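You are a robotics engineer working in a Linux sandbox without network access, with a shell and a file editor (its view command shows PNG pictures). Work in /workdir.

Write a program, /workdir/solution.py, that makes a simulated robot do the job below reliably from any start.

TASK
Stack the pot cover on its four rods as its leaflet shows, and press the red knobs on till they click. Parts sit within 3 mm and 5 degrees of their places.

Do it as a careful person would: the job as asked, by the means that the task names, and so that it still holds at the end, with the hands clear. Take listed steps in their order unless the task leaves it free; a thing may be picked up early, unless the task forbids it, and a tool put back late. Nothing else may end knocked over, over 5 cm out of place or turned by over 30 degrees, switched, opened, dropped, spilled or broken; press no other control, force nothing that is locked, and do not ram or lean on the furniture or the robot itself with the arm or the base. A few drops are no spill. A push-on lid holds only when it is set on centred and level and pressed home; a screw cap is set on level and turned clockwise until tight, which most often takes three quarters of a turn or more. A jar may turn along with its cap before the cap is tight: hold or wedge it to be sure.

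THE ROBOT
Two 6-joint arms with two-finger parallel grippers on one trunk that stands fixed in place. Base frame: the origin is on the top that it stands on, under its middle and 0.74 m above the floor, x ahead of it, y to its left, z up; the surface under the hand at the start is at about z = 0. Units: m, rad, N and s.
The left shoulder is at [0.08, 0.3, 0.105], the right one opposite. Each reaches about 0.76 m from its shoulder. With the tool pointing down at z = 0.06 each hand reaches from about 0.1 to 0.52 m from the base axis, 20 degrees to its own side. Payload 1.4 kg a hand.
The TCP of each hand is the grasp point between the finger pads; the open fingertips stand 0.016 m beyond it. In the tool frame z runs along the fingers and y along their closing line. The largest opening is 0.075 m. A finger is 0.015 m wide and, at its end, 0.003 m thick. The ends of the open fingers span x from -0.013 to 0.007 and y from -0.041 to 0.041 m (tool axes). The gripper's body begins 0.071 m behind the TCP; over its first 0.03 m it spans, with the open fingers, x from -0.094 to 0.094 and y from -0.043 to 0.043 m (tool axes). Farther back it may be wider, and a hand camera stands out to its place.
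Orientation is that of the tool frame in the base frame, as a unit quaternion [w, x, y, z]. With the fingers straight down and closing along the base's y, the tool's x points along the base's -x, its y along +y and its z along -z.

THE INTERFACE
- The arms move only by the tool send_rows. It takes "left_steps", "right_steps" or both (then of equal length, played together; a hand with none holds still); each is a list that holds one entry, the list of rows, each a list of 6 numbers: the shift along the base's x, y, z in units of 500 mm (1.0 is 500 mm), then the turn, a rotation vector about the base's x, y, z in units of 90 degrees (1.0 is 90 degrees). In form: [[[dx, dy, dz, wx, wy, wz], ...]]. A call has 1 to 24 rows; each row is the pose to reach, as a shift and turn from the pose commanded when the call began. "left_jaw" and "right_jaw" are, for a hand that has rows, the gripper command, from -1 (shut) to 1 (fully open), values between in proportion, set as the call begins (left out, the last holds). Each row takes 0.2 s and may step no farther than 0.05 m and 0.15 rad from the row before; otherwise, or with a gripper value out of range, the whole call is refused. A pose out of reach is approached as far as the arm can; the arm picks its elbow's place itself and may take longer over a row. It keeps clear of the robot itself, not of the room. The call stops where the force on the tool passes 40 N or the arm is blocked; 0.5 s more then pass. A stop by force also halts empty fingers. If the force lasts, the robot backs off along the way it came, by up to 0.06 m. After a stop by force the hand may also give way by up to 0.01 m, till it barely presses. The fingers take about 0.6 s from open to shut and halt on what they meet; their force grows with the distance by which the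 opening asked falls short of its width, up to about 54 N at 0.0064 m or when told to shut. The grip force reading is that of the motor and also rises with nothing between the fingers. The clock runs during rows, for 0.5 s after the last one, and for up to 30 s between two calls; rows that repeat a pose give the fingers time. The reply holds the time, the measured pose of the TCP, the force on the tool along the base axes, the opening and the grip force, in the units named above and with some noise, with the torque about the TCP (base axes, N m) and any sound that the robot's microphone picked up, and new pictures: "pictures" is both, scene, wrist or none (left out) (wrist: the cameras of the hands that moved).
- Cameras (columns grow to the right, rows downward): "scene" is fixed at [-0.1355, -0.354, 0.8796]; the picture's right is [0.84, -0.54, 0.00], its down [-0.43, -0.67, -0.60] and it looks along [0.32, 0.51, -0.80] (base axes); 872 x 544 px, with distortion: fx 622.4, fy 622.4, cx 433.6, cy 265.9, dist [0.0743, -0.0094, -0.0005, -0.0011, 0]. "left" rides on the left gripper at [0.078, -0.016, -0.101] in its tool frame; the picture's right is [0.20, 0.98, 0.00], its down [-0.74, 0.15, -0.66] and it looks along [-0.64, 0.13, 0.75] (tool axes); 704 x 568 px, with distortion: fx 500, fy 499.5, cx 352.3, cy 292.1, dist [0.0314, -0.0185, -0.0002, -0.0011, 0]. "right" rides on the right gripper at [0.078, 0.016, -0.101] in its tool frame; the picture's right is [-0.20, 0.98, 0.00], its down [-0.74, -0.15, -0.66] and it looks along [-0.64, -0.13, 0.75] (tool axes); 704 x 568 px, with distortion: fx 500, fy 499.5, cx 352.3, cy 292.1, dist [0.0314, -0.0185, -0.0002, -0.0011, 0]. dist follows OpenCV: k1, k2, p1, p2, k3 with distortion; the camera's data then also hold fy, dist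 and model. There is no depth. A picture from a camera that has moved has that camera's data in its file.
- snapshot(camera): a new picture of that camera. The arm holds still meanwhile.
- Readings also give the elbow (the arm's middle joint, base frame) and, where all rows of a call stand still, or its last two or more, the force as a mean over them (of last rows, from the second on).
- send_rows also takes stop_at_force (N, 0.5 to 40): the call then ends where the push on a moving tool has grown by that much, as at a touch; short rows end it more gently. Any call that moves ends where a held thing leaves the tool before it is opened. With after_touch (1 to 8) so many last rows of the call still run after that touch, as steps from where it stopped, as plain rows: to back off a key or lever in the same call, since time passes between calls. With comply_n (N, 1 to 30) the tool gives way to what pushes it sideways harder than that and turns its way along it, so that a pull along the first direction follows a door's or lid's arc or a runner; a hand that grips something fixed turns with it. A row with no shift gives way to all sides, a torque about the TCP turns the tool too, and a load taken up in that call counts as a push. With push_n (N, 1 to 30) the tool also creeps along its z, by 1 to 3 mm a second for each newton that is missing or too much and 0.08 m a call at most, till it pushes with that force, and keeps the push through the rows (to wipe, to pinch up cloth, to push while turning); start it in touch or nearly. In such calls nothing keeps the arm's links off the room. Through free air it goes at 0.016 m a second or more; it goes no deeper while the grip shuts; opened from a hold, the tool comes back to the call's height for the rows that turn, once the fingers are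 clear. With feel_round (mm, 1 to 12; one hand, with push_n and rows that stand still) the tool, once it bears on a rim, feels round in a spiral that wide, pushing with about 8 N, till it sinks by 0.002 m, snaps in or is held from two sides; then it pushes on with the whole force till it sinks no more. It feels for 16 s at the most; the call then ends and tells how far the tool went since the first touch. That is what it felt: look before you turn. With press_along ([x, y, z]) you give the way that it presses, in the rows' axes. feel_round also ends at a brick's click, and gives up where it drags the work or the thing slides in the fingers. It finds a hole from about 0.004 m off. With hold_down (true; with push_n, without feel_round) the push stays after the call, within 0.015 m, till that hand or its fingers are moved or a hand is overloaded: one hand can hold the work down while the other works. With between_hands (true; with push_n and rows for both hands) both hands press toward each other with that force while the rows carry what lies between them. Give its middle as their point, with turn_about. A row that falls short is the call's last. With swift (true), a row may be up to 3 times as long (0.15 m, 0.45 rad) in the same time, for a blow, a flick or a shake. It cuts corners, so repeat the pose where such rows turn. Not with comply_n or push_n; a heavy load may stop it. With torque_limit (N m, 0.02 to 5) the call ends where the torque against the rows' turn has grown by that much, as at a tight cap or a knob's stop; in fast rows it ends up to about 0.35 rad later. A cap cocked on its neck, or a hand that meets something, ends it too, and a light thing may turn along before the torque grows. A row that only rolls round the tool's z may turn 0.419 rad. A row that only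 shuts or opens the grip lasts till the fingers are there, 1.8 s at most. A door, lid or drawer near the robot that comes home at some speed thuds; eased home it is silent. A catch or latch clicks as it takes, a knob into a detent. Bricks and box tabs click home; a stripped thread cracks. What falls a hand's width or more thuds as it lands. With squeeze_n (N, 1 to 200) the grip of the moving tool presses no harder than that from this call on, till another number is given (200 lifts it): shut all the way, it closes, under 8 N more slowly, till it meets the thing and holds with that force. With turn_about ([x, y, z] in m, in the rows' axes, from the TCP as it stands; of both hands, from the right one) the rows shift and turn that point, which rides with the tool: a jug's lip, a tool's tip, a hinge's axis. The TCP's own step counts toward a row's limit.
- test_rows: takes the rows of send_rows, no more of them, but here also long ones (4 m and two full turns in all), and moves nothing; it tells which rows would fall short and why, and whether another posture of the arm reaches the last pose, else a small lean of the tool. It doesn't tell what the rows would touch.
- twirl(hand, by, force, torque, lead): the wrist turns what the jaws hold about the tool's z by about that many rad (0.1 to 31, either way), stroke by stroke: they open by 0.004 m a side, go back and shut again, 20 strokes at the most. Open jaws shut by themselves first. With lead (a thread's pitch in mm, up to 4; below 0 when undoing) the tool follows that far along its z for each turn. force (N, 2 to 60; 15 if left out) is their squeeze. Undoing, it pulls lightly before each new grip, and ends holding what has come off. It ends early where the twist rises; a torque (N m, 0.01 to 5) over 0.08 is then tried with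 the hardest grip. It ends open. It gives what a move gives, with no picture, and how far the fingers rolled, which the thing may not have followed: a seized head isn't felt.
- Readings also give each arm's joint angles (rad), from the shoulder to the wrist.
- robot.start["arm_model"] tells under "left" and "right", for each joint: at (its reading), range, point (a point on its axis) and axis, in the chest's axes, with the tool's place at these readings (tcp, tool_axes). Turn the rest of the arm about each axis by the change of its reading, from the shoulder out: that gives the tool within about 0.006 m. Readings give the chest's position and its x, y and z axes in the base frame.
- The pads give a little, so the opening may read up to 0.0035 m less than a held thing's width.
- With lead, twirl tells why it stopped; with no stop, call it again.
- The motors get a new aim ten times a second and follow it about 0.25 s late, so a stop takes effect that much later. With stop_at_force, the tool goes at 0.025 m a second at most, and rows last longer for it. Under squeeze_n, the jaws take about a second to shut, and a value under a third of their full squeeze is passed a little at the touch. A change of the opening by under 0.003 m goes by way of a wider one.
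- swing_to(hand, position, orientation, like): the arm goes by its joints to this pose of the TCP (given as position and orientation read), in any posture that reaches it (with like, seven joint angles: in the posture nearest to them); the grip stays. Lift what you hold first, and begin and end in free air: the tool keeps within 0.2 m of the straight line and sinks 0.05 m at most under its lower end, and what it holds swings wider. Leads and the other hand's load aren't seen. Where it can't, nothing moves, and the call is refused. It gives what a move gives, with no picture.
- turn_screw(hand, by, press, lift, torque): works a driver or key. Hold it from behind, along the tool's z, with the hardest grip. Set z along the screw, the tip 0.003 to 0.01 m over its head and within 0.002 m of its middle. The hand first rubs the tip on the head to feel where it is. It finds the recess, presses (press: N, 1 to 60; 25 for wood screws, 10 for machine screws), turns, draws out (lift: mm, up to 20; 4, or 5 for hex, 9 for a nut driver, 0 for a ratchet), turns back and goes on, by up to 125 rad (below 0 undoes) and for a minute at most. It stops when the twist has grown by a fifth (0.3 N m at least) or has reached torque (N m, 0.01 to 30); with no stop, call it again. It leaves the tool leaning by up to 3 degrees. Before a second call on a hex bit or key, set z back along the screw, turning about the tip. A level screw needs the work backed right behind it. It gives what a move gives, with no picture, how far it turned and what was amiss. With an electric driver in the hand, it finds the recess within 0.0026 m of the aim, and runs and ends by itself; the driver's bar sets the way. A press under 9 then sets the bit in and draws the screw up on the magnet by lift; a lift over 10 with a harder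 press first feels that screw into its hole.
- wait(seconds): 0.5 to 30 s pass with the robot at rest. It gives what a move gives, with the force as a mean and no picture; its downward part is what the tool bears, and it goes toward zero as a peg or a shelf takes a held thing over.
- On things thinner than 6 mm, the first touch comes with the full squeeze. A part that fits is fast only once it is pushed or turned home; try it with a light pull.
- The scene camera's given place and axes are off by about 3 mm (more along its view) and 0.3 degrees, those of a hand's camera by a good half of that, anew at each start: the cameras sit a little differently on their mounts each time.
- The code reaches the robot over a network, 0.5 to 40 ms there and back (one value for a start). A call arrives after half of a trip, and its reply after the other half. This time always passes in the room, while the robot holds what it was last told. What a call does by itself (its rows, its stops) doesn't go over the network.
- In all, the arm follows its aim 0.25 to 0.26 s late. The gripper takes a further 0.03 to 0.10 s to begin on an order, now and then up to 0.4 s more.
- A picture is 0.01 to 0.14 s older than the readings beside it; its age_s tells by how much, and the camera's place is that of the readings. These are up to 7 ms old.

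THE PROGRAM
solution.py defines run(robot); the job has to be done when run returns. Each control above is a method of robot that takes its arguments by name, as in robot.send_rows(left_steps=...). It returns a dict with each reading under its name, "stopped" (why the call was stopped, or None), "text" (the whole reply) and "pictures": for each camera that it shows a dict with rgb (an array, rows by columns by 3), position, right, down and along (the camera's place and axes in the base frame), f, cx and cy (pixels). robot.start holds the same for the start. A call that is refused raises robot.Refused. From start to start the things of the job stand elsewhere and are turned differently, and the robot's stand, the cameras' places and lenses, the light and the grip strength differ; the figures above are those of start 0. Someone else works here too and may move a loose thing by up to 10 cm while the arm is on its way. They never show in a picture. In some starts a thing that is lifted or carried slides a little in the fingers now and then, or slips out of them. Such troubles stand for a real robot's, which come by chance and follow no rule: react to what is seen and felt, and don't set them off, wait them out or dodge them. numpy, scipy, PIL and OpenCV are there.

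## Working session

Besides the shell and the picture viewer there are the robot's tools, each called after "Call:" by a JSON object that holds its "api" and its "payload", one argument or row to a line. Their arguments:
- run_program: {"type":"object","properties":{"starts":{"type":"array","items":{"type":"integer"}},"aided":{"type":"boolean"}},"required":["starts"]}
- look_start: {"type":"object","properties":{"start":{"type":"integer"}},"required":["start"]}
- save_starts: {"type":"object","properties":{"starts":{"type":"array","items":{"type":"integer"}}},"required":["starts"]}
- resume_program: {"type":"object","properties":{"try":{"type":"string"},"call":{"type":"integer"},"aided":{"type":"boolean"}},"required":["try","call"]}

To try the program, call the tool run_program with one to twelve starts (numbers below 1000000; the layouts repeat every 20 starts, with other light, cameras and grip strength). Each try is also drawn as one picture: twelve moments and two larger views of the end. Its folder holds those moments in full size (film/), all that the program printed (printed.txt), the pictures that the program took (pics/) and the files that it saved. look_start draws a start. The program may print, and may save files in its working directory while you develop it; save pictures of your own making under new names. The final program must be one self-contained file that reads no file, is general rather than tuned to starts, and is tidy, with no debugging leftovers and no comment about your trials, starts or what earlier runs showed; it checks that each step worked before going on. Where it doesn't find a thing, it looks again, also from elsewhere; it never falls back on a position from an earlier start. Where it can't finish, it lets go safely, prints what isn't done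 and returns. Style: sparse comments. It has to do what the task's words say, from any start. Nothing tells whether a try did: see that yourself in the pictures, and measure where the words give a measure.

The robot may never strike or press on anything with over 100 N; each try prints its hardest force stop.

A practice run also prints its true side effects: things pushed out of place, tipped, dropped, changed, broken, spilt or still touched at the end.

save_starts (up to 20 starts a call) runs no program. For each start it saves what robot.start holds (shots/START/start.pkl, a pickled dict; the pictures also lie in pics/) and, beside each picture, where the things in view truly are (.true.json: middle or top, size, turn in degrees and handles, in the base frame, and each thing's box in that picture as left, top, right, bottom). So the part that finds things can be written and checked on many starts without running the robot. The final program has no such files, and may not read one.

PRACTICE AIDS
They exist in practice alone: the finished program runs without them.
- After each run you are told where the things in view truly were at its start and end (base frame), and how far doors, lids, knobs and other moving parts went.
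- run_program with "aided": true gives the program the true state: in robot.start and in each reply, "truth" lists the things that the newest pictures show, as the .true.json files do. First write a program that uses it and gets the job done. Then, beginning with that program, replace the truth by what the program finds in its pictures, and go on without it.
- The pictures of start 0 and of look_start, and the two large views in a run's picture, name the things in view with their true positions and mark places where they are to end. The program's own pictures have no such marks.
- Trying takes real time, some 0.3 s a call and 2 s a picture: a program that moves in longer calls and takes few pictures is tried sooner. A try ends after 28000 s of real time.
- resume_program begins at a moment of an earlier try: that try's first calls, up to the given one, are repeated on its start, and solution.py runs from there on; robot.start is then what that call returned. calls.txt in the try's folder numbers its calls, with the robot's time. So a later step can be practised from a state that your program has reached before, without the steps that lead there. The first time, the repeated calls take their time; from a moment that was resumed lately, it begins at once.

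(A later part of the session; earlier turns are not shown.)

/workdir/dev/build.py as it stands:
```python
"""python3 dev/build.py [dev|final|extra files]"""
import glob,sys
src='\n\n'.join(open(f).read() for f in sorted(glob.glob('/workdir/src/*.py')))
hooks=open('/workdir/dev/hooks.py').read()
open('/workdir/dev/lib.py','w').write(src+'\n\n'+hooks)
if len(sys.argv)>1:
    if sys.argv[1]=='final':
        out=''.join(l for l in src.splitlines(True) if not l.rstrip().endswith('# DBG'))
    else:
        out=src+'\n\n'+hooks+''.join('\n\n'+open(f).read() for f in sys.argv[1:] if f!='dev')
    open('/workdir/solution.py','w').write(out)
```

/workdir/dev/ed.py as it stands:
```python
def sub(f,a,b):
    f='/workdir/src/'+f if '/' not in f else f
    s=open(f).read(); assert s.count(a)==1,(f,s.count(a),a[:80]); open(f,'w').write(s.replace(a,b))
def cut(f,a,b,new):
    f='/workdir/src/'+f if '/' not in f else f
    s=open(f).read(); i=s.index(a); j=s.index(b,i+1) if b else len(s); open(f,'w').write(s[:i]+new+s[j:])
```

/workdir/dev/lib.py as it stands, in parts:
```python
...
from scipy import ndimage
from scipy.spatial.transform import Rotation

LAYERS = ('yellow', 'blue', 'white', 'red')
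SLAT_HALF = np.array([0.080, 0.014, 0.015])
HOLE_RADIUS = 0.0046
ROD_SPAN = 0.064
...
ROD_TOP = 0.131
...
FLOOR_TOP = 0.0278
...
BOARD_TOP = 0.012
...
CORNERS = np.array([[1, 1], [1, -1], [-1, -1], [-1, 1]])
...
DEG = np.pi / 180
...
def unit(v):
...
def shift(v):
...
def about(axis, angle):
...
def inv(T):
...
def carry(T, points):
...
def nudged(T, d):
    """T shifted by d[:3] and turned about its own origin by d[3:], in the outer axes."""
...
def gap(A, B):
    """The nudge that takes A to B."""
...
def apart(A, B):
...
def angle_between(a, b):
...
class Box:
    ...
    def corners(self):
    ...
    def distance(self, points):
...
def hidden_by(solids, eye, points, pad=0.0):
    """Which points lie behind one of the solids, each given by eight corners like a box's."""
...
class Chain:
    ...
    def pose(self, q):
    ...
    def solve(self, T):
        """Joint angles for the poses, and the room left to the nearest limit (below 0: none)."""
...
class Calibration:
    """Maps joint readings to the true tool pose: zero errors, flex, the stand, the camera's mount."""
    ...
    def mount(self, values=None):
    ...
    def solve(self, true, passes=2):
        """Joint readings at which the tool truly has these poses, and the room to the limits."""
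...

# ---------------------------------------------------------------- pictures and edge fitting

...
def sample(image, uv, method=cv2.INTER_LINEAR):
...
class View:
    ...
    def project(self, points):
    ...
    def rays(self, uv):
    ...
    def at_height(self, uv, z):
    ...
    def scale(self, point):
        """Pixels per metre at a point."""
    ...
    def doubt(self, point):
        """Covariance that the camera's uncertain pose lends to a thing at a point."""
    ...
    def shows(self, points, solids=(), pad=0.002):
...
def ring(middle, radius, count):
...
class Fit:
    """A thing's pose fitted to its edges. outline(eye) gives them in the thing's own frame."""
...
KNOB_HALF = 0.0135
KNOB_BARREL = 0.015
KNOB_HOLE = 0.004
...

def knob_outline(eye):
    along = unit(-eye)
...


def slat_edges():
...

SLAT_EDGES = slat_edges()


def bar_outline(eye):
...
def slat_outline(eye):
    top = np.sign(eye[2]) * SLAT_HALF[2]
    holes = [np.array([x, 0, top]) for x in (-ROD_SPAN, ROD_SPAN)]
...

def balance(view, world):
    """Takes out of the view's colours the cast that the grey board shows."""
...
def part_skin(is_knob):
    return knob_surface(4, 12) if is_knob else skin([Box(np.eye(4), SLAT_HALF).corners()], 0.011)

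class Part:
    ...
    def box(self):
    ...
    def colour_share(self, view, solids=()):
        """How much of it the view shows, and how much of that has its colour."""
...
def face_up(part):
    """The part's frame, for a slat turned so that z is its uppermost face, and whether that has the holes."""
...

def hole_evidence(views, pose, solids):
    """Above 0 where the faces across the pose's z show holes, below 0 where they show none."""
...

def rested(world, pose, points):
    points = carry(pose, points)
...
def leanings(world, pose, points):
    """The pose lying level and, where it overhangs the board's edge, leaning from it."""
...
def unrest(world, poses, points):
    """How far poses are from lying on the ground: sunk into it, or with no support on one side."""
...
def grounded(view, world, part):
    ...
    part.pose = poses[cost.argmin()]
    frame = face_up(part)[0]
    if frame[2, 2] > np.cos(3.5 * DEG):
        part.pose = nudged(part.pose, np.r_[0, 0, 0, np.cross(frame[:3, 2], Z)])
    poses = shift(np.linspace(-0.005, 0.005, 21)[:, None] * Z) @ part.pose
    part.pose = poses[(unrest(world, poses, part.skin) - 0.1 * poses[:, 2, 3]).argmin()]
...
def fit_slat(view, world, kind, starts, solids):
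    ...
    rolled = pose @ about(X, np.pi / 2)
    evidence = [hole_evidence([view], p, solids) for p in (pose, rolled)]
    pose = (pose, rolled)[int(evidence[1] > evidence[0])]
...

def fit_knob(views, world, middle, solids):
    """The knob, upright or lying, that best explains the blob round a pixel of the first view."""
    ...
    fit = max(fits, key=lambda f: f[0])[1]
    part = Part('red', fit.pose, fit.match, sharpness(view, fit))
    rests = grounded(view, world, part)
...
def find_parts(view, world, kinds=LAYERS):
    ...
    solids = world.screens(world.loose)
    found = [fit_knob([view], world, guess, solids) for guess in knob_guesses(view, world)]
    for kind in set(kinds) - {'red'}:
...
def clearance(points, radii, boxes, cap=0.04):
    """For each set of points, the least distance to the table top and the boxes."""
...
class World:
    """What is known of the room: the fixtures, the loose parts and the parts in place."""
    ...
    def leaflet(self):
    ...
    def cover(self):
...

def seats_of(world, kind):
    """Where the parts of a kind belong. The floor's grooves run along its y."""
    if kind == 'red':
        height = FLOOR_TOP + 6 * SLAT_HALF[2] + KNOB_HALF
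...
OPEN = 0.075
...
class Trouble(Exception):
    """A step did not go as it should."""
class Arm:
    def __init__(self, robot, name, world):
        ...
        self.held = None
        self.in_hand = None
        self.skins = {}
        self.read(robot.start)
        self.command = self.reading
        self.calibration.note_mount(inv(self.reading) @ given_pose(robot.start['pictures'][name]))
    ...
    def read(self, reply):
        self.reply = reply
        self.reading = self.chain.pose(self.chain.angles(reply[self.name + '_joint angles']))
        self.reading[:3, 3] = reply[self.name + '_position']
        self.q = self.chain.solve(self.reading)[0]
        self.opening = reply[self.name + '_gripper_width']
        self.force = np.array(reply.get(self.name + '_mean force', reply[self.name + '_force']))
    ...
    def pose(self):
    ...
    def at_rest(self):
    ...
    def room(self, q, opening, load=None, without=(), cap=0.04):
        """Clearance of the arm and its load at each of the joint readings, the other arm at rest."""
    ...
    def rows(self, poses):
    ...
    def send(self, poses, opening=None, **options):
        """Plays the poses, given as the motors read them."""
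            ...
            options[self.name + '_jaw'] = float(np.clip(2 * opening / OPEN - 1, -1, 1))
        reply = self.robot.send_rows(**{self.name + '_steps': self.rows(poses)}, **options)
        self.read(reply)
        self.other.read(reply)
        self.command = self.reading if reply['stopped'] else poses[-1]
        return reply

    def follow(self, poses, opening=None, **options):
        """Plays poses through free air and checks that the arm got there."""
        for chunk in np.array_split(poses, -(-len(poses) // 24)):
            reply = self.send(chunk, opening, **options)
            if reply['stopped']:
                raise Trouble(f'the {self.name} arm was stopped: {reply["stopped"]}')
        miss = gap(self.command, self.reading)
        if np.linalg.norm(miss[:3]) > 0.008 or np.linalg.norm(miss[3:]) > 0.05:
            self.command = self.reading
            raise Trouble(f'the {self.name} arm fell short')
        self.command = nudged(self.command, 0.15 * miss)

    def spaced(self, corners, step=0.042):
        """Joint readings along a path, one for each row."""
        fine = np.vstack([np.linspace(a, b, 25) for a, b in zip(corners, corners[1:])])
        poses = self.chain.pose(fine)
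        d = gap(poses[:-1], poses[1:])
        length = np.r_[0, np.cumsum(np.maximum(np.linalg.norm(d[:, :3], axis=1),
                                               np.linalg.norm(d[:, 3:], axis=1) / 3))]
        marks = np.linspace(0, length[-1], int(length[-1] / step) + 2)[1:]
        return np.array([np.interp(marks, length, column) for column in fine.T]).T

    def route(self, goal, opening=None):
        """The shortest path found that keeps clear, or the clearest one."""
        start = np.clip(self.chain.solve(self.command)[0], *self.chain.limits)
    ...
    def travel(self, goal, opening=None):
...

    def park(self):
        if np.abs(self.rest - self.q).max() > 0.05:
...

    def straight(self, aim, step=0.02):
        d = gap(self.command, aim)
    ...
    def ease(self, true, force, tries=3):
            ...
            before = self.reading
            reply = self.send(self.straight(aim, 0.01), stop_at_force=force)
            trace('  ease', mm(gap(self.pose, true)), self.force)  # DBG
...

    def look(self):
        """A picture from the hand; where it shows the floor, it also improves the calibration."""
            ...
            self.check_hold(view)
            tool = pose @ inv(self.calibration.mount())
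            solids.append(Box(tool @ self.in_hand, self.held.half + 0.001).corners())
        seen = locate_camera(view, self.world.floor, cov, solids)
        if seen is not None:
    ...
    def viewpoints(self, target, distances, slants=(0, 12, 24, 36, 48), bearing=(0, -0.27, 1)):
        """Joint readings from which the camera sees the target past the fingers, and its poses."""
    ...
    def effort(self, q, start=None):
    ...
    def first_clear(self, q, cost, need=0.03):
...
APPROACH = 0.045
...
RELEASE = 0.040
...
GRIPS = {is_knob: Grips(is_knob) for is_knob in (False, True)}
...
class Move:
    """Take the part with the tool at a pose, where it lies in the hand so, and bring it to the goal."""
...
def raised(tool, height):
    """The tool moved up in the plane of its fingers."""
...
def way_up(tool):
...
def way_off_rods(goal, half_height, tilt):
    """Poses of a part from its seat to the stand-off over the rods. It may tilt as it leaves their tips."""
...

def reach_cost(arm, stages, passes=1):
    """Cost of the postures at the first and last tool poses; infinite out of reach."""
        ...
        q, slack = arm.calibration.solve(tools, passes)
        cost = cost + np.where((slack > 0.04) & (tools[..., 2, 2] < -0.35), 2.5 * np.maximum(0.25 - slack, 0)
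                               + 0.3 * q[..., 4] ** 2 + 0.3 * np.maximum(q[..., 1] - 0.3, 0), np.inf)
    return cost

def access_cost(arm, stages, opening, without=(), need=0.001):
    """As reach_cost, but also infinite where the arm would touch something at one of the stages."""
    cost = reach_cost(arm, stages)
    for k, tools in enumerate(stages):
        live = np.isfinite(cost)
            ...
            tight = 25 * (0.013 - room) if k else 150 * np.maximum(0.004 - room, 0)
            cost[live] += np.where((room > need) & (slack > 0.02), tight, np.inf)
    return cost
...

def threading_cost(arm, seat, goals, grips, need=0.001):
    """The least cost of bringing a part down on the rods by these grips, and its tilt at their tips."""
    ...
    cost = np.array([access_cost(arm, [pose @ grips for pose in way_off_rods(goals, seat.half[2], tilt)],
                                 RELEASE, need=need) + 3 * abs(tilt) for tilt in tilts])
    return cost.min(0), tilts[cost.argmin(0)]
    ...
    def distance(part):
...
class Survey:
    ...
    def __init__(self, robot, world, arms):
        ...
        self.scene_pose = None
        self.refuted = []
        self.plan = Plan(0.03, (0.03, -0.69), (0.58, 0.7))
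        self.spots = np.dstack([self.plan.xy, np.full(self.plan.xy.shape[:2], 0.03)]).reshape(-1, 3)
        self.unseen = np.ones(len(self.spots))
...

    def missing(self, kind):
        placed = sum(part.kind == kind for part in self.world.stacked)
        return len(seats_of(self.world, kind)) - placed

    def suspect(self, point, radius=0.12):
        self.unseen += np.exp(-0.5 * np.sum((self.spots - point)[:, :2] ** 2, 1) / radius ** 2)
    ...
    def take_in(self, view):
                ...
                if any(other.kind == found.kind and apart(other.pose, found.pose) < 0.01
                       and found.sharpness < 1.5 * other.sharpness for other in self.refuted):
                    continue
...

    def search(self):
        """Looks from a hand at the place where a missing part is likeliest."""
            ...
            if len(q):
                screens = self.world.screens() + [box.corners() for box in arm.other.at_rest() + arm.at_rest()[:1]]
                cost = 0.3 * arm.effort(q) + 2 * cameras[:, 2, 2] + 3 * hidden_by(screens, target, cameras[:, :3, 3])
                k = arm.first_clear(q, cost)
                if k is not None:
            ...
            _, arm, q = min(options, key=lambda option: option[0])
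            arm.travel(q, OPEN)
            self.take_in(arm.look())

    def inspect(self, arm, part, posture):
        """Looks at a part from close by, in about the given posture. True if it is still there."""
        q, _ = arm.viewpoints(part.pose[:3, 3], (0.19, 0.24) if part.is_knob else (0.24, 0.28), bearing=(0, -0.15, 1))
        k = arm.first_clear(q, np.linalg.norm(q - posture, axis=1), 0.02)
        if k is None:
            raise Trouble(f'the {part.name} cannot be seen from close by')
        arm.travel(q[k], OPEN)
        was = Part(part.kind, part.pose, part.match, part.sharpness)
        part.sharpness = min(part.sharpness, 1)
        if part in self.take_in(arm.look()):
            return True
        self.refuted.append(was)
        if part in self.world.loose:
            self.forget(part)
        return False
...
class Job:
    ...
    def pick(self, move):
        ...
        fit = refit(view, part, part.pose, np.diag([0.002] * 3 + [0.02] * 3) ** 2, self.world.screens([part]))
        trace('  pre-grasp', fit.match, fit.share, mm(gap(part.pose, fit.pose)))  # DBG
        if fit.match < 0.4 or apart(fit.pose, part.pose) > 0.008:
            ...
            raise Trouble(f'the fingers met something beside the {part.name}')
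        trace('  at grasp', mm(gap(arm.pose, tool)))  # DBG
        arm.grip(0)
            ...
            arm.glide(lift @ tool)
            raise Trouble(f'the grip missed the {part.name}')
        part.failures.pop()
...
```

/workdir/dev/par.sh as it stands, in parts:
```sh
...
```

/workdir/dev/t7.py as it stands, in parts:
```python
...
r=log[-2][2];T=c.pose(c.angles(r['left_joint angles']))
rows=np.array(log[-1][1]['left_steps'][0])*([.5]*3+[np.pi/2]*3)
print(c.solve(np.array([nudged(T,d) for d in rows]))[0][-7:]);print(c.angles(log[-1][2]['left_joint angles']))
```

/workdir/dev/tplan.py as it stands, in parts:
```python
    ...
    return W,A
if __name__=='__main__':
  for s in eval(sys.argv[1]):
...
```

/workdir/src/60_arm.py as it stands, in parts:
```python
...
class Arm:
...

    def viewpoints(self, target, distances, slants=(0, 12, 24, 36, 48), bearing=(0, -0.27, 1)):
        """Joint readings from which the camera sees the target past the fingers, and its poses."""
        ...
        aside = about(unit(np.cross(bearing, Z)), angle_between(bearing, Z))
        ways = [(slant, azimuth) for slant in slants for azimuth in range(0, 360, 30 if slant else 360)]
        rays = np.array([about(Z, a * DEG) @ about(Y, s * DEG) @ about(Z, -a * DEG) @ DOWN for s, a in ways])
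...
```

```bash
cd /workdir && cat > src/80_task.py <<'EOF'
# ---------------------------------------------------------------- the job

MAX_STEPS = 60
MAX_STEPS_PER_PART = 14
MAX_SECONDS = 1500
TOUCH = 12
PRESS = 30


class Job:
    def __init__(self, robot):
        self.world = World()
        self.arms = left, right = [Arm(robot, name, self.world) for name in ('left', 'right')]
        left.other, right.other = right, left
        self.survey = Survey(robot, self.world, self.arms)
        self.busy = None
        self.unsure = None

    def choose(self, kind):
        """The next move, for a part that the same arm has just seen from close by."""
        world, seats = self.world, self.world.free_seats(kind)
        parts, fresh = self.survey.known(kind), None
        for _ in range(6):
            move = plan_move(world, self.arms, parts, seats, self.busy)
            if move is None and fresh:
                parts = self.survey.known(kind)
                move = (plan_move(world, self.arms, parts, seats, self.busy)
                        or plan_clearing(world, self.arms, parts + seats))
                if move is None:
                    break
            trace('plan', move and (move.arm.name, brief(move.part), 'seat' if move.seat else 'relay', 'lean', round(np.arctan2(move.in_hand[2, 0], move.in_hand[0, 0] * -1) / DEG), mm(move.in_hand[:3, 3]), round(float(move.cost), 1), mm(move.goal[:3, 3])))  # DBG
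            if move is None:
                part = min(parts, key=lambda p: p.sharpness)
                arm, posture = self.arms[int(part.pose[1, 3] < 0)], None
            elif (move.arm, move.part) == fresh:
                return move
            else:
                arm, part = move.arm, move.part
                posture = arm.calibration.solve(raised(move.tool, APPROACH))[0]
            self.survey.inspect(arm, part, posture)
            self.busy, fresh = arm, (arm, part)
            parts = [part] if part.kind == kind else self.survey.known(kind)
        raise Trouble(f'no way was found to bring a {seats[0].name} to its place')

    def pick(self, move):
        arm, part = move.arm, move.part
        arm.go(raised(move.tool, APPROACH), move.opening)
        cov = np.diag([0.002] * 3 + [0.02] * 3) ** 2
        fit = refit(arm.look(), part, part.pose, cov, self.world.screens([part]))
        trace('  pre-grasp', fit.match, fit.share, mm(gap(part.pose, fit.pose)))  # DBG
        part.failures.append((arm.name, move.tool))
        if fit.match < 0.42 or apart(fit.pose, part.pose) > 0.008:
            raise Trouble(f'the {part.name} is no longer where it was seen')
        tool = shift(fit.pose[:3, 3] - part.pose[:3, 3]) @ move.tool
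        arm.way_out = way_up(tool)
        arm.settle(raised(tool, 0.032), 0.001)
        if not arm.ease([tool], TOUCH):
            raise Trouble(f'the fingers met something on their way to the {part.name}')
        trace('  at grasp', mm(gap(arm.pose, tool)))  # DBG
        arm.grip(0)
        trace('  gripped', arm.opening, mm(gap(arm.pose, tool)), arm.force)  # DBG
        if abs(arm.opening - 2 * part.half[1]) > 0.005:
            arm.grip(move.opening)
            raise Trouble(f'the grip missed the {part.name}')
        self.world.loose.remove(part)
        arm.held, arm.in_hand = part, move.in_hand
        arm.withdraw()
        part.failures.clear()

    def plan_held(self, arm, kind):
        """A move for the part as it now lies in the hand."""
        part, seats = arm.held, self.world.free_seats(kind)
        hold = Move(0, arm, part, arm.in_hand)
        upright = abs(arm.in_hand[2, 2]) > 0.5
        if part.kind == kind and upright and not part.failures:
            spins = GRIPS[part.is_knob].spins
            goals = np.concatenate([seat.pose @ spins for seat in seats])
            cost = threading_cost(arm, seats[0], goals, inv(arm.in_hand), 0.5)[0]
            if np.isfinite(cost.min()):
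                return dataclasses.replace(hold, goal=goals[cost.argmin()], seat=seats[cost.argmin() // len(spins)])
        seatings = {a: seat_options(a, seats) for a in self.arms if part.kind == kind}
        move = relay(self.world, [hold], seatings, upright) or relay(self.world, [hold], seatings, not upright)
        if move is None:
            raise Trouble(f'no place was found to lay the {part.name} down')
        return move

    def way_to_seat(self, move):
        """Tool poses from the seat up to the stand-off, for the part as it now lies in the hand."""
        grip = inv(move.arm.in_hand)
        cost, tilt = threading_cost(move.arm, move.seat, move.goal[None], grip, 0)
        if not np.isfinite(cost[0]):
            raise Trouble(f'the {move.part.name} has shifted too far in the fingers')
        return [pose @ grip for pose in way_off_rods(move.goal, move.seat.half[2], tilt[0])]

    def line_up(self, move):
        """Holds the part just over the rod tips, until a look confirms its place."""
        arm = move.arm
        for _ in range(3):
            arm.glide(self.way_to_seat(move)[-2])
            arm.look()
            way = self.way_to_seat(move)
            if apart(arm.pose, way[-2]) < 0.003:
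                break
        arm.settle(way[-2], 0.0004)
        arm.way_out = way
        return way

    def thread(self, move):
        """Lowers a slat over its two rods. False if it meets their tips."""
        arm = move.arm
        way = self.line_up(move)
        if not arm.ease([way[2]], TOUCH):
            return False
        for _ in range(3):
            if arm.ease([way[0]], TOUCH + 3):
                self.unsure = None
                break
            arm.look()
            way = self.way_to_seat(move)
            arm.settle(shift((arm.pose[2, 3] - way[0][2, 3] + 0.002) * Z) @ way[0], 0.001)
        return True

    def press(self, move):
        """Presses a knob on its rod. False if it meets the tip."""
        arm = move.arm
        way = self.line_up(move)
        arm.ease([shift(-0.015 * Z) @ way[0]], PRESS, 1)
        trace('  pressed', mm(gap(arm.pose, way[0])), arm.force, arm.opening, arm.reply['text'])  # DBG
        arm.look()  # DBG
        if arm.pose[2, 3] - way[0][2, 3] > 0.008:
            return False
        self.unsure = None
        return True

    def seat(self, move):
        arm = move.arm
        arm.go(self.way_to_seat(move)[-1])
        self.unsure = move.seat
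        for _ in range(3):
            arm.look()
            if (self.press if move.seat.is_knob else self.thread)(move):
                break
            arm.withdraw()
        else:
            move.part.failures.append((arm.name, arm.pose))
            raise Trouble(f'the {move.part.name} does not go on')
        arm.release(RELEASE)
        if self.unsure is None:
            self.world.stacked.append(move.seat)
        arm.withdraw()

    def lay_down(self, move):
        arm, part = move.arm, move.part
        arm.go(raised(move.goal @ inv(arm.in_hand), APPROACH))
        self.survey.take_in(arm.look())
        tool = move.goal @ inv(arm.in_hand)
        if clearance(carry(move.goal[None], part.skin), 0, self.world.parts()) < -0.001 or not np.isfinite(
                access_cost(arm, way_up(tool[None]), 0.033, spare=0)):
            raise Trouble(f'the place for the {part.name} does not suit any more')
        arm.way_out = way_up(tool)
        arm.glide(raised(tool, 0.028))
        arm.ease([shift(-0.001 * Z) @ tool], TOUCH)
        if arm.pose[2, 3] - tool[2, 3] > 0.008:
            raise Trouble(f'the {part.name} met something on its way down')
        arm.release(RELEASE - 0.004 * (abs(tool[2, 1]) > 0.5))
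        part.pose, part.sharpness = move.goal, 0.4
        if part.tilt() < 0.7:
            part.pose = rested(self.world, levelled(part), part.skin)
        self.world.loose.append(part)
        arm.withdraw()

    def resolve(self):
        """Looks whether a part that left the hand over its rods has reached its seat."""
        seat, self.unsure = self.unsure, None
        if seat is not None and not any(arm.held for arm in self.arms):
            height = self.survey.height_over_seat(self.busy, seat)
            if height is not None and height < 0.003:
                self.world.stacked.append(seat)

    def step(self, kind):
        holder = next((arm for arm in self.arms if arm.held), None)
        if holder is not None:
            move = self.plan_held(holder, kind)
        else:
            self.survey.find(kind)
            move = self.choose(kind)
            self.pick(move)
        (self.seat if move.seat else self.lay_down)(move)

    def attempt(self, action, *arguments):
        try:
            action(*arguments)
        except Trouble as trouble:
            print(f'Trouble: {trouble}.')
            trace('TROUBLE', trouble)  # DBG
            for arm in self.arms:
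                arm.recover()
                if arm.lost is not None:
                    self.survey.suspect(arm.lost)
                    arm.lost = None
            return False
        return True

    def work(self):
        world = self.world
        if not any(self.attempt(self.survey.find_cover) for _ in range(3)):
            return
        for arm in self.arms:
            any(self.attempt(self.survey.calibrate, arm) for _ in range(3))
        self.attempt(self.survey.take_stock)
        counts = []
        for _ in range(MAX_STEPS):
            kind = next(filter(world.free_seats, LAYERS), None)
            counts.append(len(world.stacked))
            if kind is None or counts.count(counts[-1]) > MAX_STEPS_PER_PART or self.arms[0].time > MAX_SECONDS:
                break
            self.attempt(self.step, kind)
            self.attempt(self.resolve)

    def finish(self):
        for arm in self.arms:
            if arm.held is not None:
                arm.held.failures.append((arm.name, arm.pose))
                any(self.attempt(self.step, arm.held.kind) or arm.held is None for _ in range(3))
            any(self.attempt(arm.park) for _ in range(2))


def run(robot):
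    job = Job(robot)
    job.work()
    job.finish()
    if job.world.floor is None:
        print('Not done: the floor of the cover was not found.')
        return
    left_out = [seat.name for kind in LAYERS for seat in job.world.free_seats(kind)]
    print('Not done: still to be put on: ' + ', '.join(left_out) + '.' if left_out else 'The pot cover is stacked.')
EOF
cat > /tmp/e.py <<'EOF'
import sys; sys.path.insert(0,'/workdir/dev')
from ed import *
f='45_parts.py'
cut(f,"KNOB_BARREL = ","def knob_outline",'''KNOB_PROFILE = ((0.013, 0.0), (0.013, 0.014), (0.011, 0.021), (0.0063, 0.0255), (0.0001, 0.027))
KNOB_HOLE = 0.004


def knob_surface(count):
    return np.vstack([ring([0, 0, z - KNOB_HALF], r, count)[:, :3] for r, z in KNOB_PROFILE])


KNOB_SURFACE = knob_surface(64)


''')
sub(f,"knob_surface(4, 12)","knob_surface(12)")
sub(f,"def hole_evidence(",'''def levelled(part):
    up = face_up(part)[0][:3, 2]
    return nudged(part.pose, np.r_[0, 0, 0, unit(np.cross(up, Z)) * angle_between(up, Z)])


def hole_evidence(''')
cut(f,"def hole_evidence(","def rested",'''def hole_evidence(view, pose, holes, solids):
    """Above 0 where the view shows dark holes at these places on the pose's z faces, below 0 where it shows none."""
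    total = 0.0
    eye = carry(inv(pose), [view.eye])[0]
    for hole in holes:
        points = carry(pose, np.vstack([ring(hole, r, 10)[:, :3] for r in (0.0018, 0.009)]))
        breadth = unit(eye - hole)[2] * np.sign(hole[2]) * 2 * HOLE_RADIUS * view.scale(points[0])
        if breadth > 1.5 and view.shows(points[:10], solids).all():
            light = sample(view.image, view.project(points)).max(1) + 5
            total += min(breadth, 10) * np.clip((0.8 - np.median(light[:10]) / np.median(light[10:])) / 0.2, -1, 1)
    return total


''')
sub(f,"hole_evidence([view], p, solids)","hole_evidence(view, p, SLAT_HOLES, solids)")
sub(f,"SLAT_EDGES = slat_edges()\n","SLAT_EDGES = slat_edges()\nSLAT_HOLES = np.array([[x * ROD_SPAN, 0, z * SLAT_HALF[2]] for x, z in CORNERS])\n")
cut(f,"    top = np.sign(eye[2]) * SLAT_HALF[2]","def balance",'''    return np.vstack([bar_outline(eye)] + [ring(hole, HOLE_RADIUS, 14) for hole in SLAT_HOLES
                                           if unit(eye - hole)[2] * np.sign(hole[2]) > 0.15])


''')
cut(f,"    frame = face_up(part)[0]\n    if frame","    poses = shift(np.linspace(-0.005",'''    if face_up(part)[0][2, 2] > np.cos(3.5 * DEG):
        part.pose = levelled(part)
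''')
cut(f,"def fit_knob(","    part = Part('red', fit.pose",'''def fit_knob(view, world, middle, solids):
    """The knob, upright, leaning or lying, that best explains the blob round a pixel."""
    spot = view.at_height(middle, BOARD_TOP + KNOB_HALF)
    pixels = view.scale(spot) / 1000
    reaches = np.maximum(np.array([4, 3, 2, 1.2, 0.8, 0.8]) * pixels, 2)
    starts = [(np.eye(4), np.eye(3) * 1e-5, 0.06)]
    for heading in about(Z, np.arange(0, 360, 30) * DEG):
        swing = heading[:3, :3] @ np.diag([0.002, 0.1, 0.3]) ** 2 @ heading[:3, :3].T
        starts.append((heading @ about(Y, 97 * DEG), swing, 0))
        if pixels > 1.5:
            starts.append((heading @ about(Y, 40 * DEG), swing, -0.05))
    ray, fits = view.rays(middle), []
    for rotation, swing, bias in starts:
        cov = view.doubt(spot) + block_diag(0.003 ** 2 * np.eye(3) + 0.015 ** 2 * np.outer(ray, ray), swing)
        fit = Fit([view], knob_outline, shift(spot) @ rotation, shift(spot) @ rotation, cov, reaches, solids)
        fits.append((fit.match + bias + 0.015 * hole_evidence(view, fit.pose, [-KNOB_HALF * Z], solids), fit))
    fit = max(fits, key=lambda f: f[0])[1]
''')
sub(f,"fit_knob([view], world","fit_knob(view, world")
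sub('00_head.py',"from scipy.spatial","from scipy.linalg import block_diag\nfrom scipy.spatial")
f='50_world.py'
cut(f,"\n\ndef seats_of",None,'''
    def free_seats(self, kind):
        """Where parts of a kind are still to go. The floor's grooves run along its y."""
        layer = LAYERS.index(kind)
        bottom = FLOOR_TOP + 2 * layer * SLAT_HALF[2]
        if kind == 'red':
            poses = [shift([*corner * ROD_SPAN, bottom + KNOB_HALF]) for corner in CORNERS]
        else:
            poses = [about(Z, (layer + 1) * np.pi / 2) @ shift([0, side * ROD_SPAN, bottom + SLAT_HALF[2]])
                     for side in (-1, 1)]
        return [Part(kind, pose) for pose in self.floor @ np.array(poses)
                if all(apart(pose, part.pose) > 0.01 for part in self.stacked)]
''')
f='70_plan.py'
sub(f,"def reach_cost(arm, stages, passes=1):","def reach_cost(arm, stages, passes=1, spare=1):")
sub(f,"""        cost = cost + np.where((slack > 0.04) & (tools[..., 2, 2] < -0.35), 2.5 * np.maximum(0.25 - slack, 0)
                               + 0.3 * q[..., 4] ** 2 + 0.3""","""        usable = (slack > 0.01 + 0.04 * spare) & (tools[..., 2, 2] < -0.35)
        cost = cost + np.where(usable, 2.5 * np.maximum(0.25 - slack, 0) + 0.3 * q[..., 4] ** 2
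                               + 0.3""")
sub(f,"without=(), need=0.001):","without=(), spare=1):")
sub(f,"    cost = reach_cost(arm, stages)\n","    cost = reach_cost(arm, stages, spare=spare)\n")
sub(f,"(room > need) & (slack > 0.02)","(room > 0.004 * spare - 0.003) & (slack > 0.02 * spare)")
sub(f,"grips, need=0.001):","grips, spare=1):")
sub(f,"need=need)","spare=spare)")
f='60_arm.py'
sub(f,"        self.in_hand = None\n","        self.in_hand = None\n        self.lost = None\n        self.way_out = []\n")
sub(f,"        self.reply = reply\n","        self.reply, self.time = reply, reply['time_s']\n")
cut(f,"        reply = self.robot.send_rows(**","    def spaced",'''        try:
            reply = self.robot.send_rows(**{self.name + '_steps': self.rows(poses)}, **options)
        except self.robot.Refused as refusal:
            raise Trouble(f'a move was refused: {refusal}') from refusal
        self.read(reply)
        self.other.read(reply)
        self.command = self.reading if reply['stopped'] else poses[-1]
        if self.held is not None and self.opening < 0.02:
            name, self.held, self.lost = self.held.name, None, self.pose[:3, 3]
            raise Trouble(f'the {name} has left the fingers')
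        return reply

    def follow(self, poses, opening=None):
        """Plays poses through free air and checks that the arm got there."""
        aim = poses[-1]
        for within in (0.003, 0.008):
            for chunk in np.array_split(poses, -(-len(poses) // 24)):
                reply = self.send(chunk, opening)
                if reply['stopped']:
                    raise Trouble(f'the {self.name} arm was stopped: {reply["stopped"]}')
            miss = gap(aim, self.reading)
            if np.linalg.norm(miss[:3]) < within and np.linalg.norm(miss[3:]) < 7 * within:
                self.command = nudged(self.command, 0.15 * miss)
                return
            trace('  short', mm(miss))  # DBG
            self.command = self.reading
            poses = self.straight(aim)
        raise Trouble(f'the {self.name} arm fell short')

''')
sub(f,"    def park(self):","""    def go(self, true, opening=None):
        self.travel(self.calibration.solve(true)[0], opening)

    def park(self):""")
cut(f,"    def straight(self","    def look(",'''    def straight(self, *aims, step=0.02):
        poses = []
        for start, aim in zip((self.command,) + aims, aims):
            d = gap(start, aim)
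            count = int(max(np.linalg.norm(d[:3]), np.linalg.norm(d[3:]) / 3) / step) + 1
            poses += [nudged(start, d * k / count) for k in range(1, count + 1)]
        return np.array(poses)

    def aim(self, true):
        return self.chain.pose(self.calibration.solve(true)[0])

    def glide(self, *way, step=0.02):
        self.follow(self.straight(*map(self.aim, way), step=step))

    def settle(self, true, within):
        """Leads the command on until friction lets the tool reach the pose."""
        for _ in range(4):
            miss = gap(self.reading, self.aim(true))
            trace('  settle', mm(miss))  # DBG
            if np.linalg.norm(miss[:2]) < within and np.abs(miss[2:] * [0.3, 0.04, 0.04, 0.07]).max() < within:
                return
            self.send(self.straight(nudged(self.command, miss)))

    def ease(self, way, force, tries=3):
        """Moves slowly along poses. False if a push of that force halts the tool short of the last."""
        for _ in range(tries):
            before = self.reading
            aims = [nudged(self.command, gap(self.reading, self.aim(true))) for true in way]
            reply = self.send(self.straight(*aims, step=0.01), stop_at_force=force)
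            trace('  ease', mm(gap(self.pose, way[-1])), self.force)  # DBG
            if apart(self.pose, way[-1]) < (0.002 if reply['stopped'] else 0.004):
                return True
            if apart(before, self.reading) < 0.002:
                break
        return False

    def grip(self, opening):
        self.send([self.command], opening)

    def release(self, opening):
        self.held = None
        self.grip(opening)

    def withdraw(self):
        """Leaves a tight place by the way that led there."""
        way, self.way_out = [pose for pose in self.way_out if pose[2, 3] > self.pose[2, 3] + 0.003], []
        if way:
            self.way_out = way
            self.glide(*way, step=0.014)
            self.way_out = []

    def recover(self):
        for _ in range(3):
            try:
                if self.held is not None:
                    self.send([self.command])
                self.withdraw()
                return
            except Trouble as trouble:
                print(f'Trouble: {trouble}.')

''')
sub(f,"""            tool = pose @ inv(self.calibration.mount())
            solids.append(Box(tool @ self.in_hand, self.held.half + 0.001).corners())
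""","""            own = np.r_[own, [Box(inv(self.calibration.mount()) @ self.in_hand, self.held.half).corners()]]
            view.robot = list(carry(pose, own)) + others
""")
f='75_survey.py'
cut(f,"    def missing(","    def suspect",'''    def missing(self, kind):
        """How many parts of a kind should be lying about."""
        return len(self.world.free_seats(kind)) - sum(arm.held.kind == kind for arm in self.arms if arm.held)

''')
sub(f,"and found.sharpness < 1.5 * other.sharpness for","and found.sharpness < 0.8 for")
sub(f,"        self.refuted = []\n","        self.refuted = []\n        self.fruitless = []\n")
sub(f,"cost = 0.3 * arm.effort(q) + 2 * cameras[:, 2, 2] + 3 * hidden_by(screens, target, cameras[:, :3, 3])\n",
"cost = 0.3 * arm.effort(q) + 2 * cameras[:, 2, 2] + self.view_cost(arm, cameras, target)\n")
sub(f,"                screens = self.world.screens() + [box.corners() for box in arm.other.at_rest() + arm.at_rest()[:1]]\n","")
sub(f,"    def search(self):",'''    def view_cost(self, arm, cameras, target):
        """Counts against camera poses with something in the way, and those near one that showed nothing."""
        screens = self.world.screens(self.world.loose) + [box.corners() for box in arm.other.at_rest() + arm.at_rest()[:1]]
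        tried = sum(np.exp(-(apart(cameras, camera) / 0.08) ** 2) for camera in self.fruitless)
        return 3 * hidden_by(screens, target, cameras[:, :3, 3], 0.008) + tried

    def search(self):''')
sub(f,"""            arm.travel(q, OPEN)
            self.take_in(arm.look())

    def inspect""","""            arm.travel(q, OPEN)
            self.take_in(arm.look())

    def take_stock(self):
        for _ in range(4):
            if any(len(self.known(kind)) < self.missing(kind) for kind in LAYERS):
                self.search()

    def find(self, kind):
        for look in [self.overview] + [self.search] * 4:
            if not self.known(kind):
                look()
        if not self.known(kind):
            self.refuted.clear()
            raise Trouble(f'no {Part(kind, None).name} was found')

    def inspect""")
cut(f,"    def inspect(",None,'''    def close_view(self, arm, part, posture=None):
        target = part.pose[:3, 3]
        q, cameras = arm.viewpoints(target, (0.19, 0.24, 0.29) if part.is_knob else (0.24, 0.29), bearing=(0, -0.15, 1))
        cost = 0.3 * arm.effort(q) if posture is None else np.linalg.norm(q - posture, axis=1)
        k = arm.first_clear(q, cost + self.view_cost(arm, cameras, target) + 3 * apart(cameras, part.pose), 0.02)
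        if k is None:
            raise Trouble(f'the {part.name} cannot be seen from close by')
        arm.travel(q[k], OPEN)
        return arm.look()

    def inspect(self, arm, part, posture):
        """Measures a loose part from close by, in about the given posture."""
        part.sharpness = min(part.sharpness, 0.5)
        view = self.close_view(arm, part, posture)
        if part not in self.take_in(view):
            self.refuted.append(part)
            self.fruitless.append(view.pose)
            if part in self.world.loose:
                self.forget(part)
            raise Trouble(f'the {part.name} is not where it was seen')

    def height_over_seat(self, arm, seat):
        """How far over its seat a part sits on the rods, or None if none is seen there."""
        view = self.close_view(arm, seat)
        balance(view, self.world)
        solids = self.world.screens([seat])
        cov = np.diag([0.0007, 0.0007, 0.003, 0.02, 0.02, 0.01]) ** 2
        heights = np.arange(0, ROD_TOP + seat.half[2] - seat.pose[2, 3], 0.006)
        fit = max((refit(view, seat, shift(h * Z) @ seat.pose, cov, solids) for h in heights), key=lambda f: f.match)
        colour = Part(seat.kind, fit.pose).colour_share(view, solids)[1]
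        trace('  over seat', fit.match, fit.share, colour, mm(gap(seat.pose, fit.pose)))  # DBG
        return fit.pose[2, 3] - seat.pose[2, 3] if fit.match > 0.45 and colour > 0.5 else None
''')
EOF
python3 /tmp/e.py && python3 dev/build.py dev
cat > dev/mock.py <<'EOF'
"""Kinematic stand-in for the robot, with mocked perception: tests the logic only."""
from tplan import *
import lib
class Refused(Exception): pass
class Mock:
    Refused=Refused
    def __init__(s,seed,faults):
        s.rng=rng=np.random.default_rng(seed);s.W,A=world_of(seed%20,rng);s.A={a.name:a for a in A};s.start=A[0].robot.start;s.t=0;s.faults=faults;s.notes=[]
        W=s.W
        if seed>=100: W.loose=[]
        for k in LAYERS:
            while sum(p.kind==k for p in W.loose)<len(W.free_seats(k)):
                p=Part(k,None);s.scatter(p,np.r_[.32,W.floor[1,3]],[.19,.38],.15);W.loose.append(p)
        for a in A: a.calibration.values=rng.normal(size=24)*Calibration.SPREAD*.8;a.jaw=.075
        s.worst=1
    def scatter(s,p,c,r,tip):
        W=s.W
        for k in range(2000):
            T=shift([*(c+s.rng.uniform(-1,1,2)*r*(1+k/200)),.03])@about(Z,s.rng.uniform(0,7))
            if s.rng.random()<tip: T=T@about(X,np.pi/2)
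            if T[0,3]<.13: continue
            T=min(leanings(W,T,p.skin),key=lambda T:unrest(W,T[None],p.skin)[0]);P=carry(T,p.skin)
            boxes=W.cover()+W.parts([p])+[W.leaflet()]+W.MAST+[a.at_rest()[0] for a in s.A.values()]
            if unrest(W,T[None],p.skin)[0]<.002 and min(b.distance(P).min() for b in boxes)>.012 and min(np.linalg.norm(T[:2,3]-a.chain.base[:2]) for a in s.A.values())>.125: p.pose=T;return
    def pic(s,cam):
        p=dict(s.start['pictures'][cam]);p['rgb']=p['rgb']*0
        if cam!='scene':
            a=s.A[cam];T=a.command@a.calibration.given_mount
            p.update(position=T[:3,3],right=T[:3,0],down=T[:3,1],along=T[:3,2])
        return {cam:p}
    def snapshot(s,camera): return dict(pictures=s.pic(camera))
    def send_rows(s,**kw):
        n='left' if 'left_steps' in kw else 'right';a=s.A[n];W=s.W;rows=np.array(kw[n+'_steps'][0])*([.5]*3+[np.pi/2]*3);stopped=None;text=''
        P=np.array([a.command]+[nudged(a.command,r) for r in rows]);d=gap(P[:-1],P[1:])
        assert len(rows)<=24 and np.linalg.norm(d[:,:3],axis=1).max()<=.05 and np.linalg.norm(d[:,3:],axis=1).max()<=.15,(len(rows),d)
        if n+'_jaw' in kw:
            w=(kw[n+'_jaw']+1)/2*.075
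            if w<.02 and not a.held:
                for p in W.loose:
                    if p.box().distance(carry(a.pose,[[0,0,.012]]))[0]<0: a.held=p;a.in_hand=inv(a.pose)@p.pose;W.loose.remove(p);break
                if a.held:
                    H=a.in_hand;k=np.abs(H[1,:3]).argmax();v=H[:3,k]*np.sign(H[1,k])
                    if p.is_knob: v=unit(Y-H[:3,2]*H[1,2])
                    a.in_hand=nudged(H,np.r_[0,-H[1,3],0,np.cross(v,Y)])
            elif w>.03 and a.held:
                p=a.held;a.held=None;p.pose=a.pose@a.in_hand
                if any(apart(p.pose,t.pose)<.003 for t in W.free_seats(p.kind)): W.stacked.append(p)
                else:
                    if p.tilt()<.7: p.pose=levelled(p)
                    p.pose=rested(W,p.pose,p.skin);W.loose.append(p)
            a.opening=.026 if a.held else w
        for T in P[1:]:
            q,sl=a.chain.solve(T)
            if sl<-.005: s.notes.append(f'limit {sl:.3f}')
            if 'stop_at_force' in kw:
                low=(a.calibration.tool(q)@a.in_hand)[2,3] if a.held and a.held.is_knob else carry(a.calibration.tool(q),[[0,0,.016]])[0,2]-KNOB_HALF if a.opening<.01 else 1
                if .1<low<.1313: T=shift((.1313-low)*Z)@T;q=a.chain.solve(T)[0];stopped='force';text='sound: a click'
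            a.command=T;a.q=q;s.t+=.4 if 'stop_at_force' in kw else .2
            r=a.room(q[None],a.opening)[0]
            if r<-.004: s.notes.append(f'touch {r*1000:.0f}');trace('TOUCH',r)
            if a.held and s.faults and 'stop_at_force' not in kw and len(rows)>2:
                if s.rng.random()<.02: a.in_hand=nudged(a.in_hand,s.rng.normal(size=6)*[.003,0,.002,0,.07,0]);trace('SLIDE')
                if s.rng.random()<.004: p=a.held;a.held=None;a.opening=0;s.scatter(p,a.pose[:2,3],.05,.5);W.loose.append(p);stopped='left';trace('SLIP')
            if stopped: break
        if s.faults and len(rows)>2 and 'stop_at_force' not in kw and W.loose and s.rng.random()<.02:
            p=min(W.loose,key=lambda p:apart(p.pose,a.pose));s.scatter(p,p.pose[:2,3],.07,0);trace('MOVED',p.kind)
        s.t+=.5
        r=dict(time_s=s.t,stopped=stopped,text=text,pictures=s.pic(n) if 'pictures' in kw else {})
        for m,b in s.A.items():
            j=np.zeros(7);j[b.chain.used]=b.q*b.chain.sign+b.chain.zero
            r.update({m+'_joint angles':j,m+'_position':b.command[:3,3],m+'_gripper_width':b.opening,m+'_force':[0,0,0]})
        s.now=a
        return r
def install(M):
    lib.find_floor=lambda v:M.W.floor
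    def locate(view,floor,cov,solids=()):
        if view.size[0]>800: return None
        view.pose=M.now.pose@M.now.calibration.mount()
        return view.pose,np.diag([1e7]*3+[1e6]*3)
    lib.locate_camera=locate
    def find(view,world,kinds=LAYERS):
        out=[]
        for p in M.W.loose:
            sh=view.shows(carry(p.pose,p.skin),M.W.screens([p])).mean()
            if sh>.6: out.append(Part(p.kind,p.pose.copy(),.8,view.scale(p.pose[:3,3])/1000*sh*sh))
        return out
    lib.find_parts=find
    def share(self,view,solids=()):
        return view.shows(carry(self.pose,self.skin),solids).mean(),float(any(p.kind==self.kind and apart(p.pose,self.pose)<.015 for p in M.W.loose+M.W.stacked))
    Part.colour_share=share
    def refit(view,part,pose,cov,solids):
        f=R();a=M.now;f.share=1
        c=[p.pose for p in M.W.loose+M.W.stacked if p.kind==part.kind]+[shift([9,9,9])]
        if a.held: c=[view.pose@inv(a.calibration.mount())@a.in_hand]
        T=min(c,key=lambda T:apart(T,pose));f.match=.8*(apart(T,pose)<.012)
        if part.is_knob: f.pose=nudged(pose,np.r_[T[:3,3]-pose[:3,3],np.cross(pose[:3,2],T[:3,2])])
        else: f.pose=min([T]+[T@about(x,np.pi) for x in (X,Y,Z)],key=lambda T:np.linalg.norm(gap(T,pose)))
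        return f
    lib.refit=refit
if __name__=='__main__':
    for seed in eval(sys.argv[1]):
        VERBOSE[0]=len(sys.argv)>2
        M=Mock(seed,40<=seed<100 or seed>=200);install(M);t0=time.time();msgs=[]
        lib.print=(lambda *a:(msgs.append(' '.join(map(str,a))),VERBOSE[0] and print(*a)))
        rec=Rec(M);lib._run(rec)
        print(seed,len(M.W.stacked),'sim',round(M.t),'cpu',round(time.time()-t0),'pics',len(rec.views),M.notes[:4],[] if VERBOSE[0] else [m.replace('Trouble: ','')[:60] for m in msgs[:-1]][:6],flush=True)
EOF
dev/par.sh dev/mock.py "[0,8]" "[5,7]"
```

```text
0 10 sim 404 cpu 35 pics 66 [] []
8 10 sim 275 cpu 20 pics 53 [] []
5 3 sim 133 cpu 14 pics 21 [] ['the blue slat cannot be seen from close by.', 'the blue slat cannot be seen from close by.', 'the blue slat cannot be seen from close by.', 'the blue slat cannot be seen from close by.', 'the blue slat cannot be seen from close by.', 'the blue slat cannot be seen from close by.']
7 9 sim 254 cpu 30 pics 49 [] ['the knob cannot be seen from close by.', 'the knob cannot be seen from close by.', 'the knob cannot be seen from close by.', 'the knob cannot be seen from close by.', 'the knob cannot be seen from close by.', 'the knob cannot be seen from close by.']
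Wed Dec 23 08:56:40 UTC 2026
```

```bash
cd /workdir && cat > /tmp/e.py <<'EOF'
import sys; sys.path.insert(0,'/workdir/dev')
from ed import *
f='75_survey.py'
cut(f,"    def close_view(","    def inspect(",'''    def close_view(self, arm, part, posture=None):
        """Looks between the fingers if the arm can, else from farther off and past their tips."""
        target = part.pose[:3, 3]
        near = (0.19, 0.24, 0.29) if part.is_knob else (0.24, 0.29)
        for distances, bearings in ((near, [(0, -0.15, 1)]), (near + (0.35, 0.42), [(x, -0.3, 1) for x in (-0.3, 0, 0.3)])):
            q, cameras = map(np.concatenate, zip(*(arm.viewpoints(target, distances, b) for b in bearings)))
            cost = 0.3 * arm.effort(q) if posture is None else np.linalg.norm(q - posture, axis=1)
            k = arm.first_clear(q, cost + self.view_cost(arm, cameras, target) + 4 * apart(cameras, part.pose), 0.018)
            if k is not None:
                arm.travel(q[k], OPEN)
                return arm.look()
        if posture is None:
            raise Trouble(f'the {part.name} cannot be seen from close by')
        return self.close_view(arm.other, part)

''')
sub('60_arm.py',"distances, slants=(0, 12, 24, 36, 48), bearing=","distances, bearing=")
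sub('60_arm.py',"for slant in slants for","for slant in range(0, 49, 12) for")
EOF
python3 /tmp/e.py && python3 dev/build.py dev; dev/par.sh dev/mock.py "[7]" "[5]"; grep -n "LIMIT" solution.py
```

```text
7 10 sim 411 cpu 46 pics 74 ['touch -5', 'touch -5'] ['the knob is not where it was seen.', 'the knob is not where it was seen.', 'the knob is not where it was seen.', 'the knob is not where it was seen.', 'the knob is not where it was seen.', 'the knob is not where it was seen.']
5 10 sim 345 cpu 35 pics 62 ['touch -4'] []
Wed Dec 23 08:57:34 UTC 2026
1997:LIMIT=1000
2006:            if time.time()-s.t0>LIMIT or s.t>LIMIT: raise RuntimeError('watchdog')
2022:    if s and time.time()-s.t0>LIMIT+60: raise RuntimeError('watchdog')
```

Call:
{"api": "run_program", "payload": {
  "starts": [8],
  "aided": true
}}

```text
start 8: the program ran to its end; ended at 396 s after 248 calls; force stops 0; side effects: none; picture: runs/007_start8/film.png
truly, at the start (base frame, m): yellow slat middle [0.201, 0.069, 0.027], turned -84.0 degrees; yellow slat middle [0.449, -0.493, 0.027], turned 138.0 degrees; blue slat middle [0.455, 0.197, 0.027], turned -44.0 degrees; blue slat middle [0.395, -0.31, 0.027], turned 0.0 degrees; white slat middle [0.456, -0.1, 0.027], turned -107.0 degrees; white slat middle [0.395, -0.375, 0.027], turned 0.0 degrees; post knob middle [0.303, 0.091, 0.026], turned 10.0 degrees; post knob middle [0.402, -0.261, 0.026], turned -157.0 degrees; post knob middle [0.201, -0.338, 0.026], turned -133.0 degrees; post knob middle [0.252, -0.347, 0.026], turned 104.0 degrees; slat board middle [0.36, -0.15, 0.01], turned -90.0 degrees; pot cover floor middle [0.315, -0.15, 0.071], turned -90.0 degrees; pot cover leaflet middle [0.636, -0.123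, 0.133], turned -89.0 degrees
truly, at the end (base frame, m): yellow slat middle [0.251, -0.15, 0.043], turned -90.0 degrees; yellow slat middle [0.379, -0.15, 0.043], turned -90.0 degrees; blue slat middle [0.315, -0.085, 0.073], turned 0.0 degrees; blue slat middle [0.315, -0.213, 0.073], turned 0.0 degrees; white slat middle [0.251, -0.15, 0.103], turned -90.0 degrees; white slat middle [0.379, -0.149, 0.103], turned 90.0 degrees; post knob middle [0.252, -0.214, 0.132], turned -25.0 degrees; post knob middle [0.379, -0.085, 0.132], turned -144.0 degrees; post knob middle [0.38, -0.213, 0.132], turned -177.0 degrees; post knob middle [0.251, -0.086, 0.132], turned -150.0 degrees; pot cover floor middle [0.316, -0.149, 0.071], turned -90.0 degrees; slat board middle [0.36, -0.15, 0.01], turned -90.0 degrees
Trouble: the white slat is not where it was seen.
Trouble: the white slat is not where it was seen.
Trouble: no white slat was found.
The pot cover is stacked.
real 685 waiting 639 sim 396 calls 248 views 61
```

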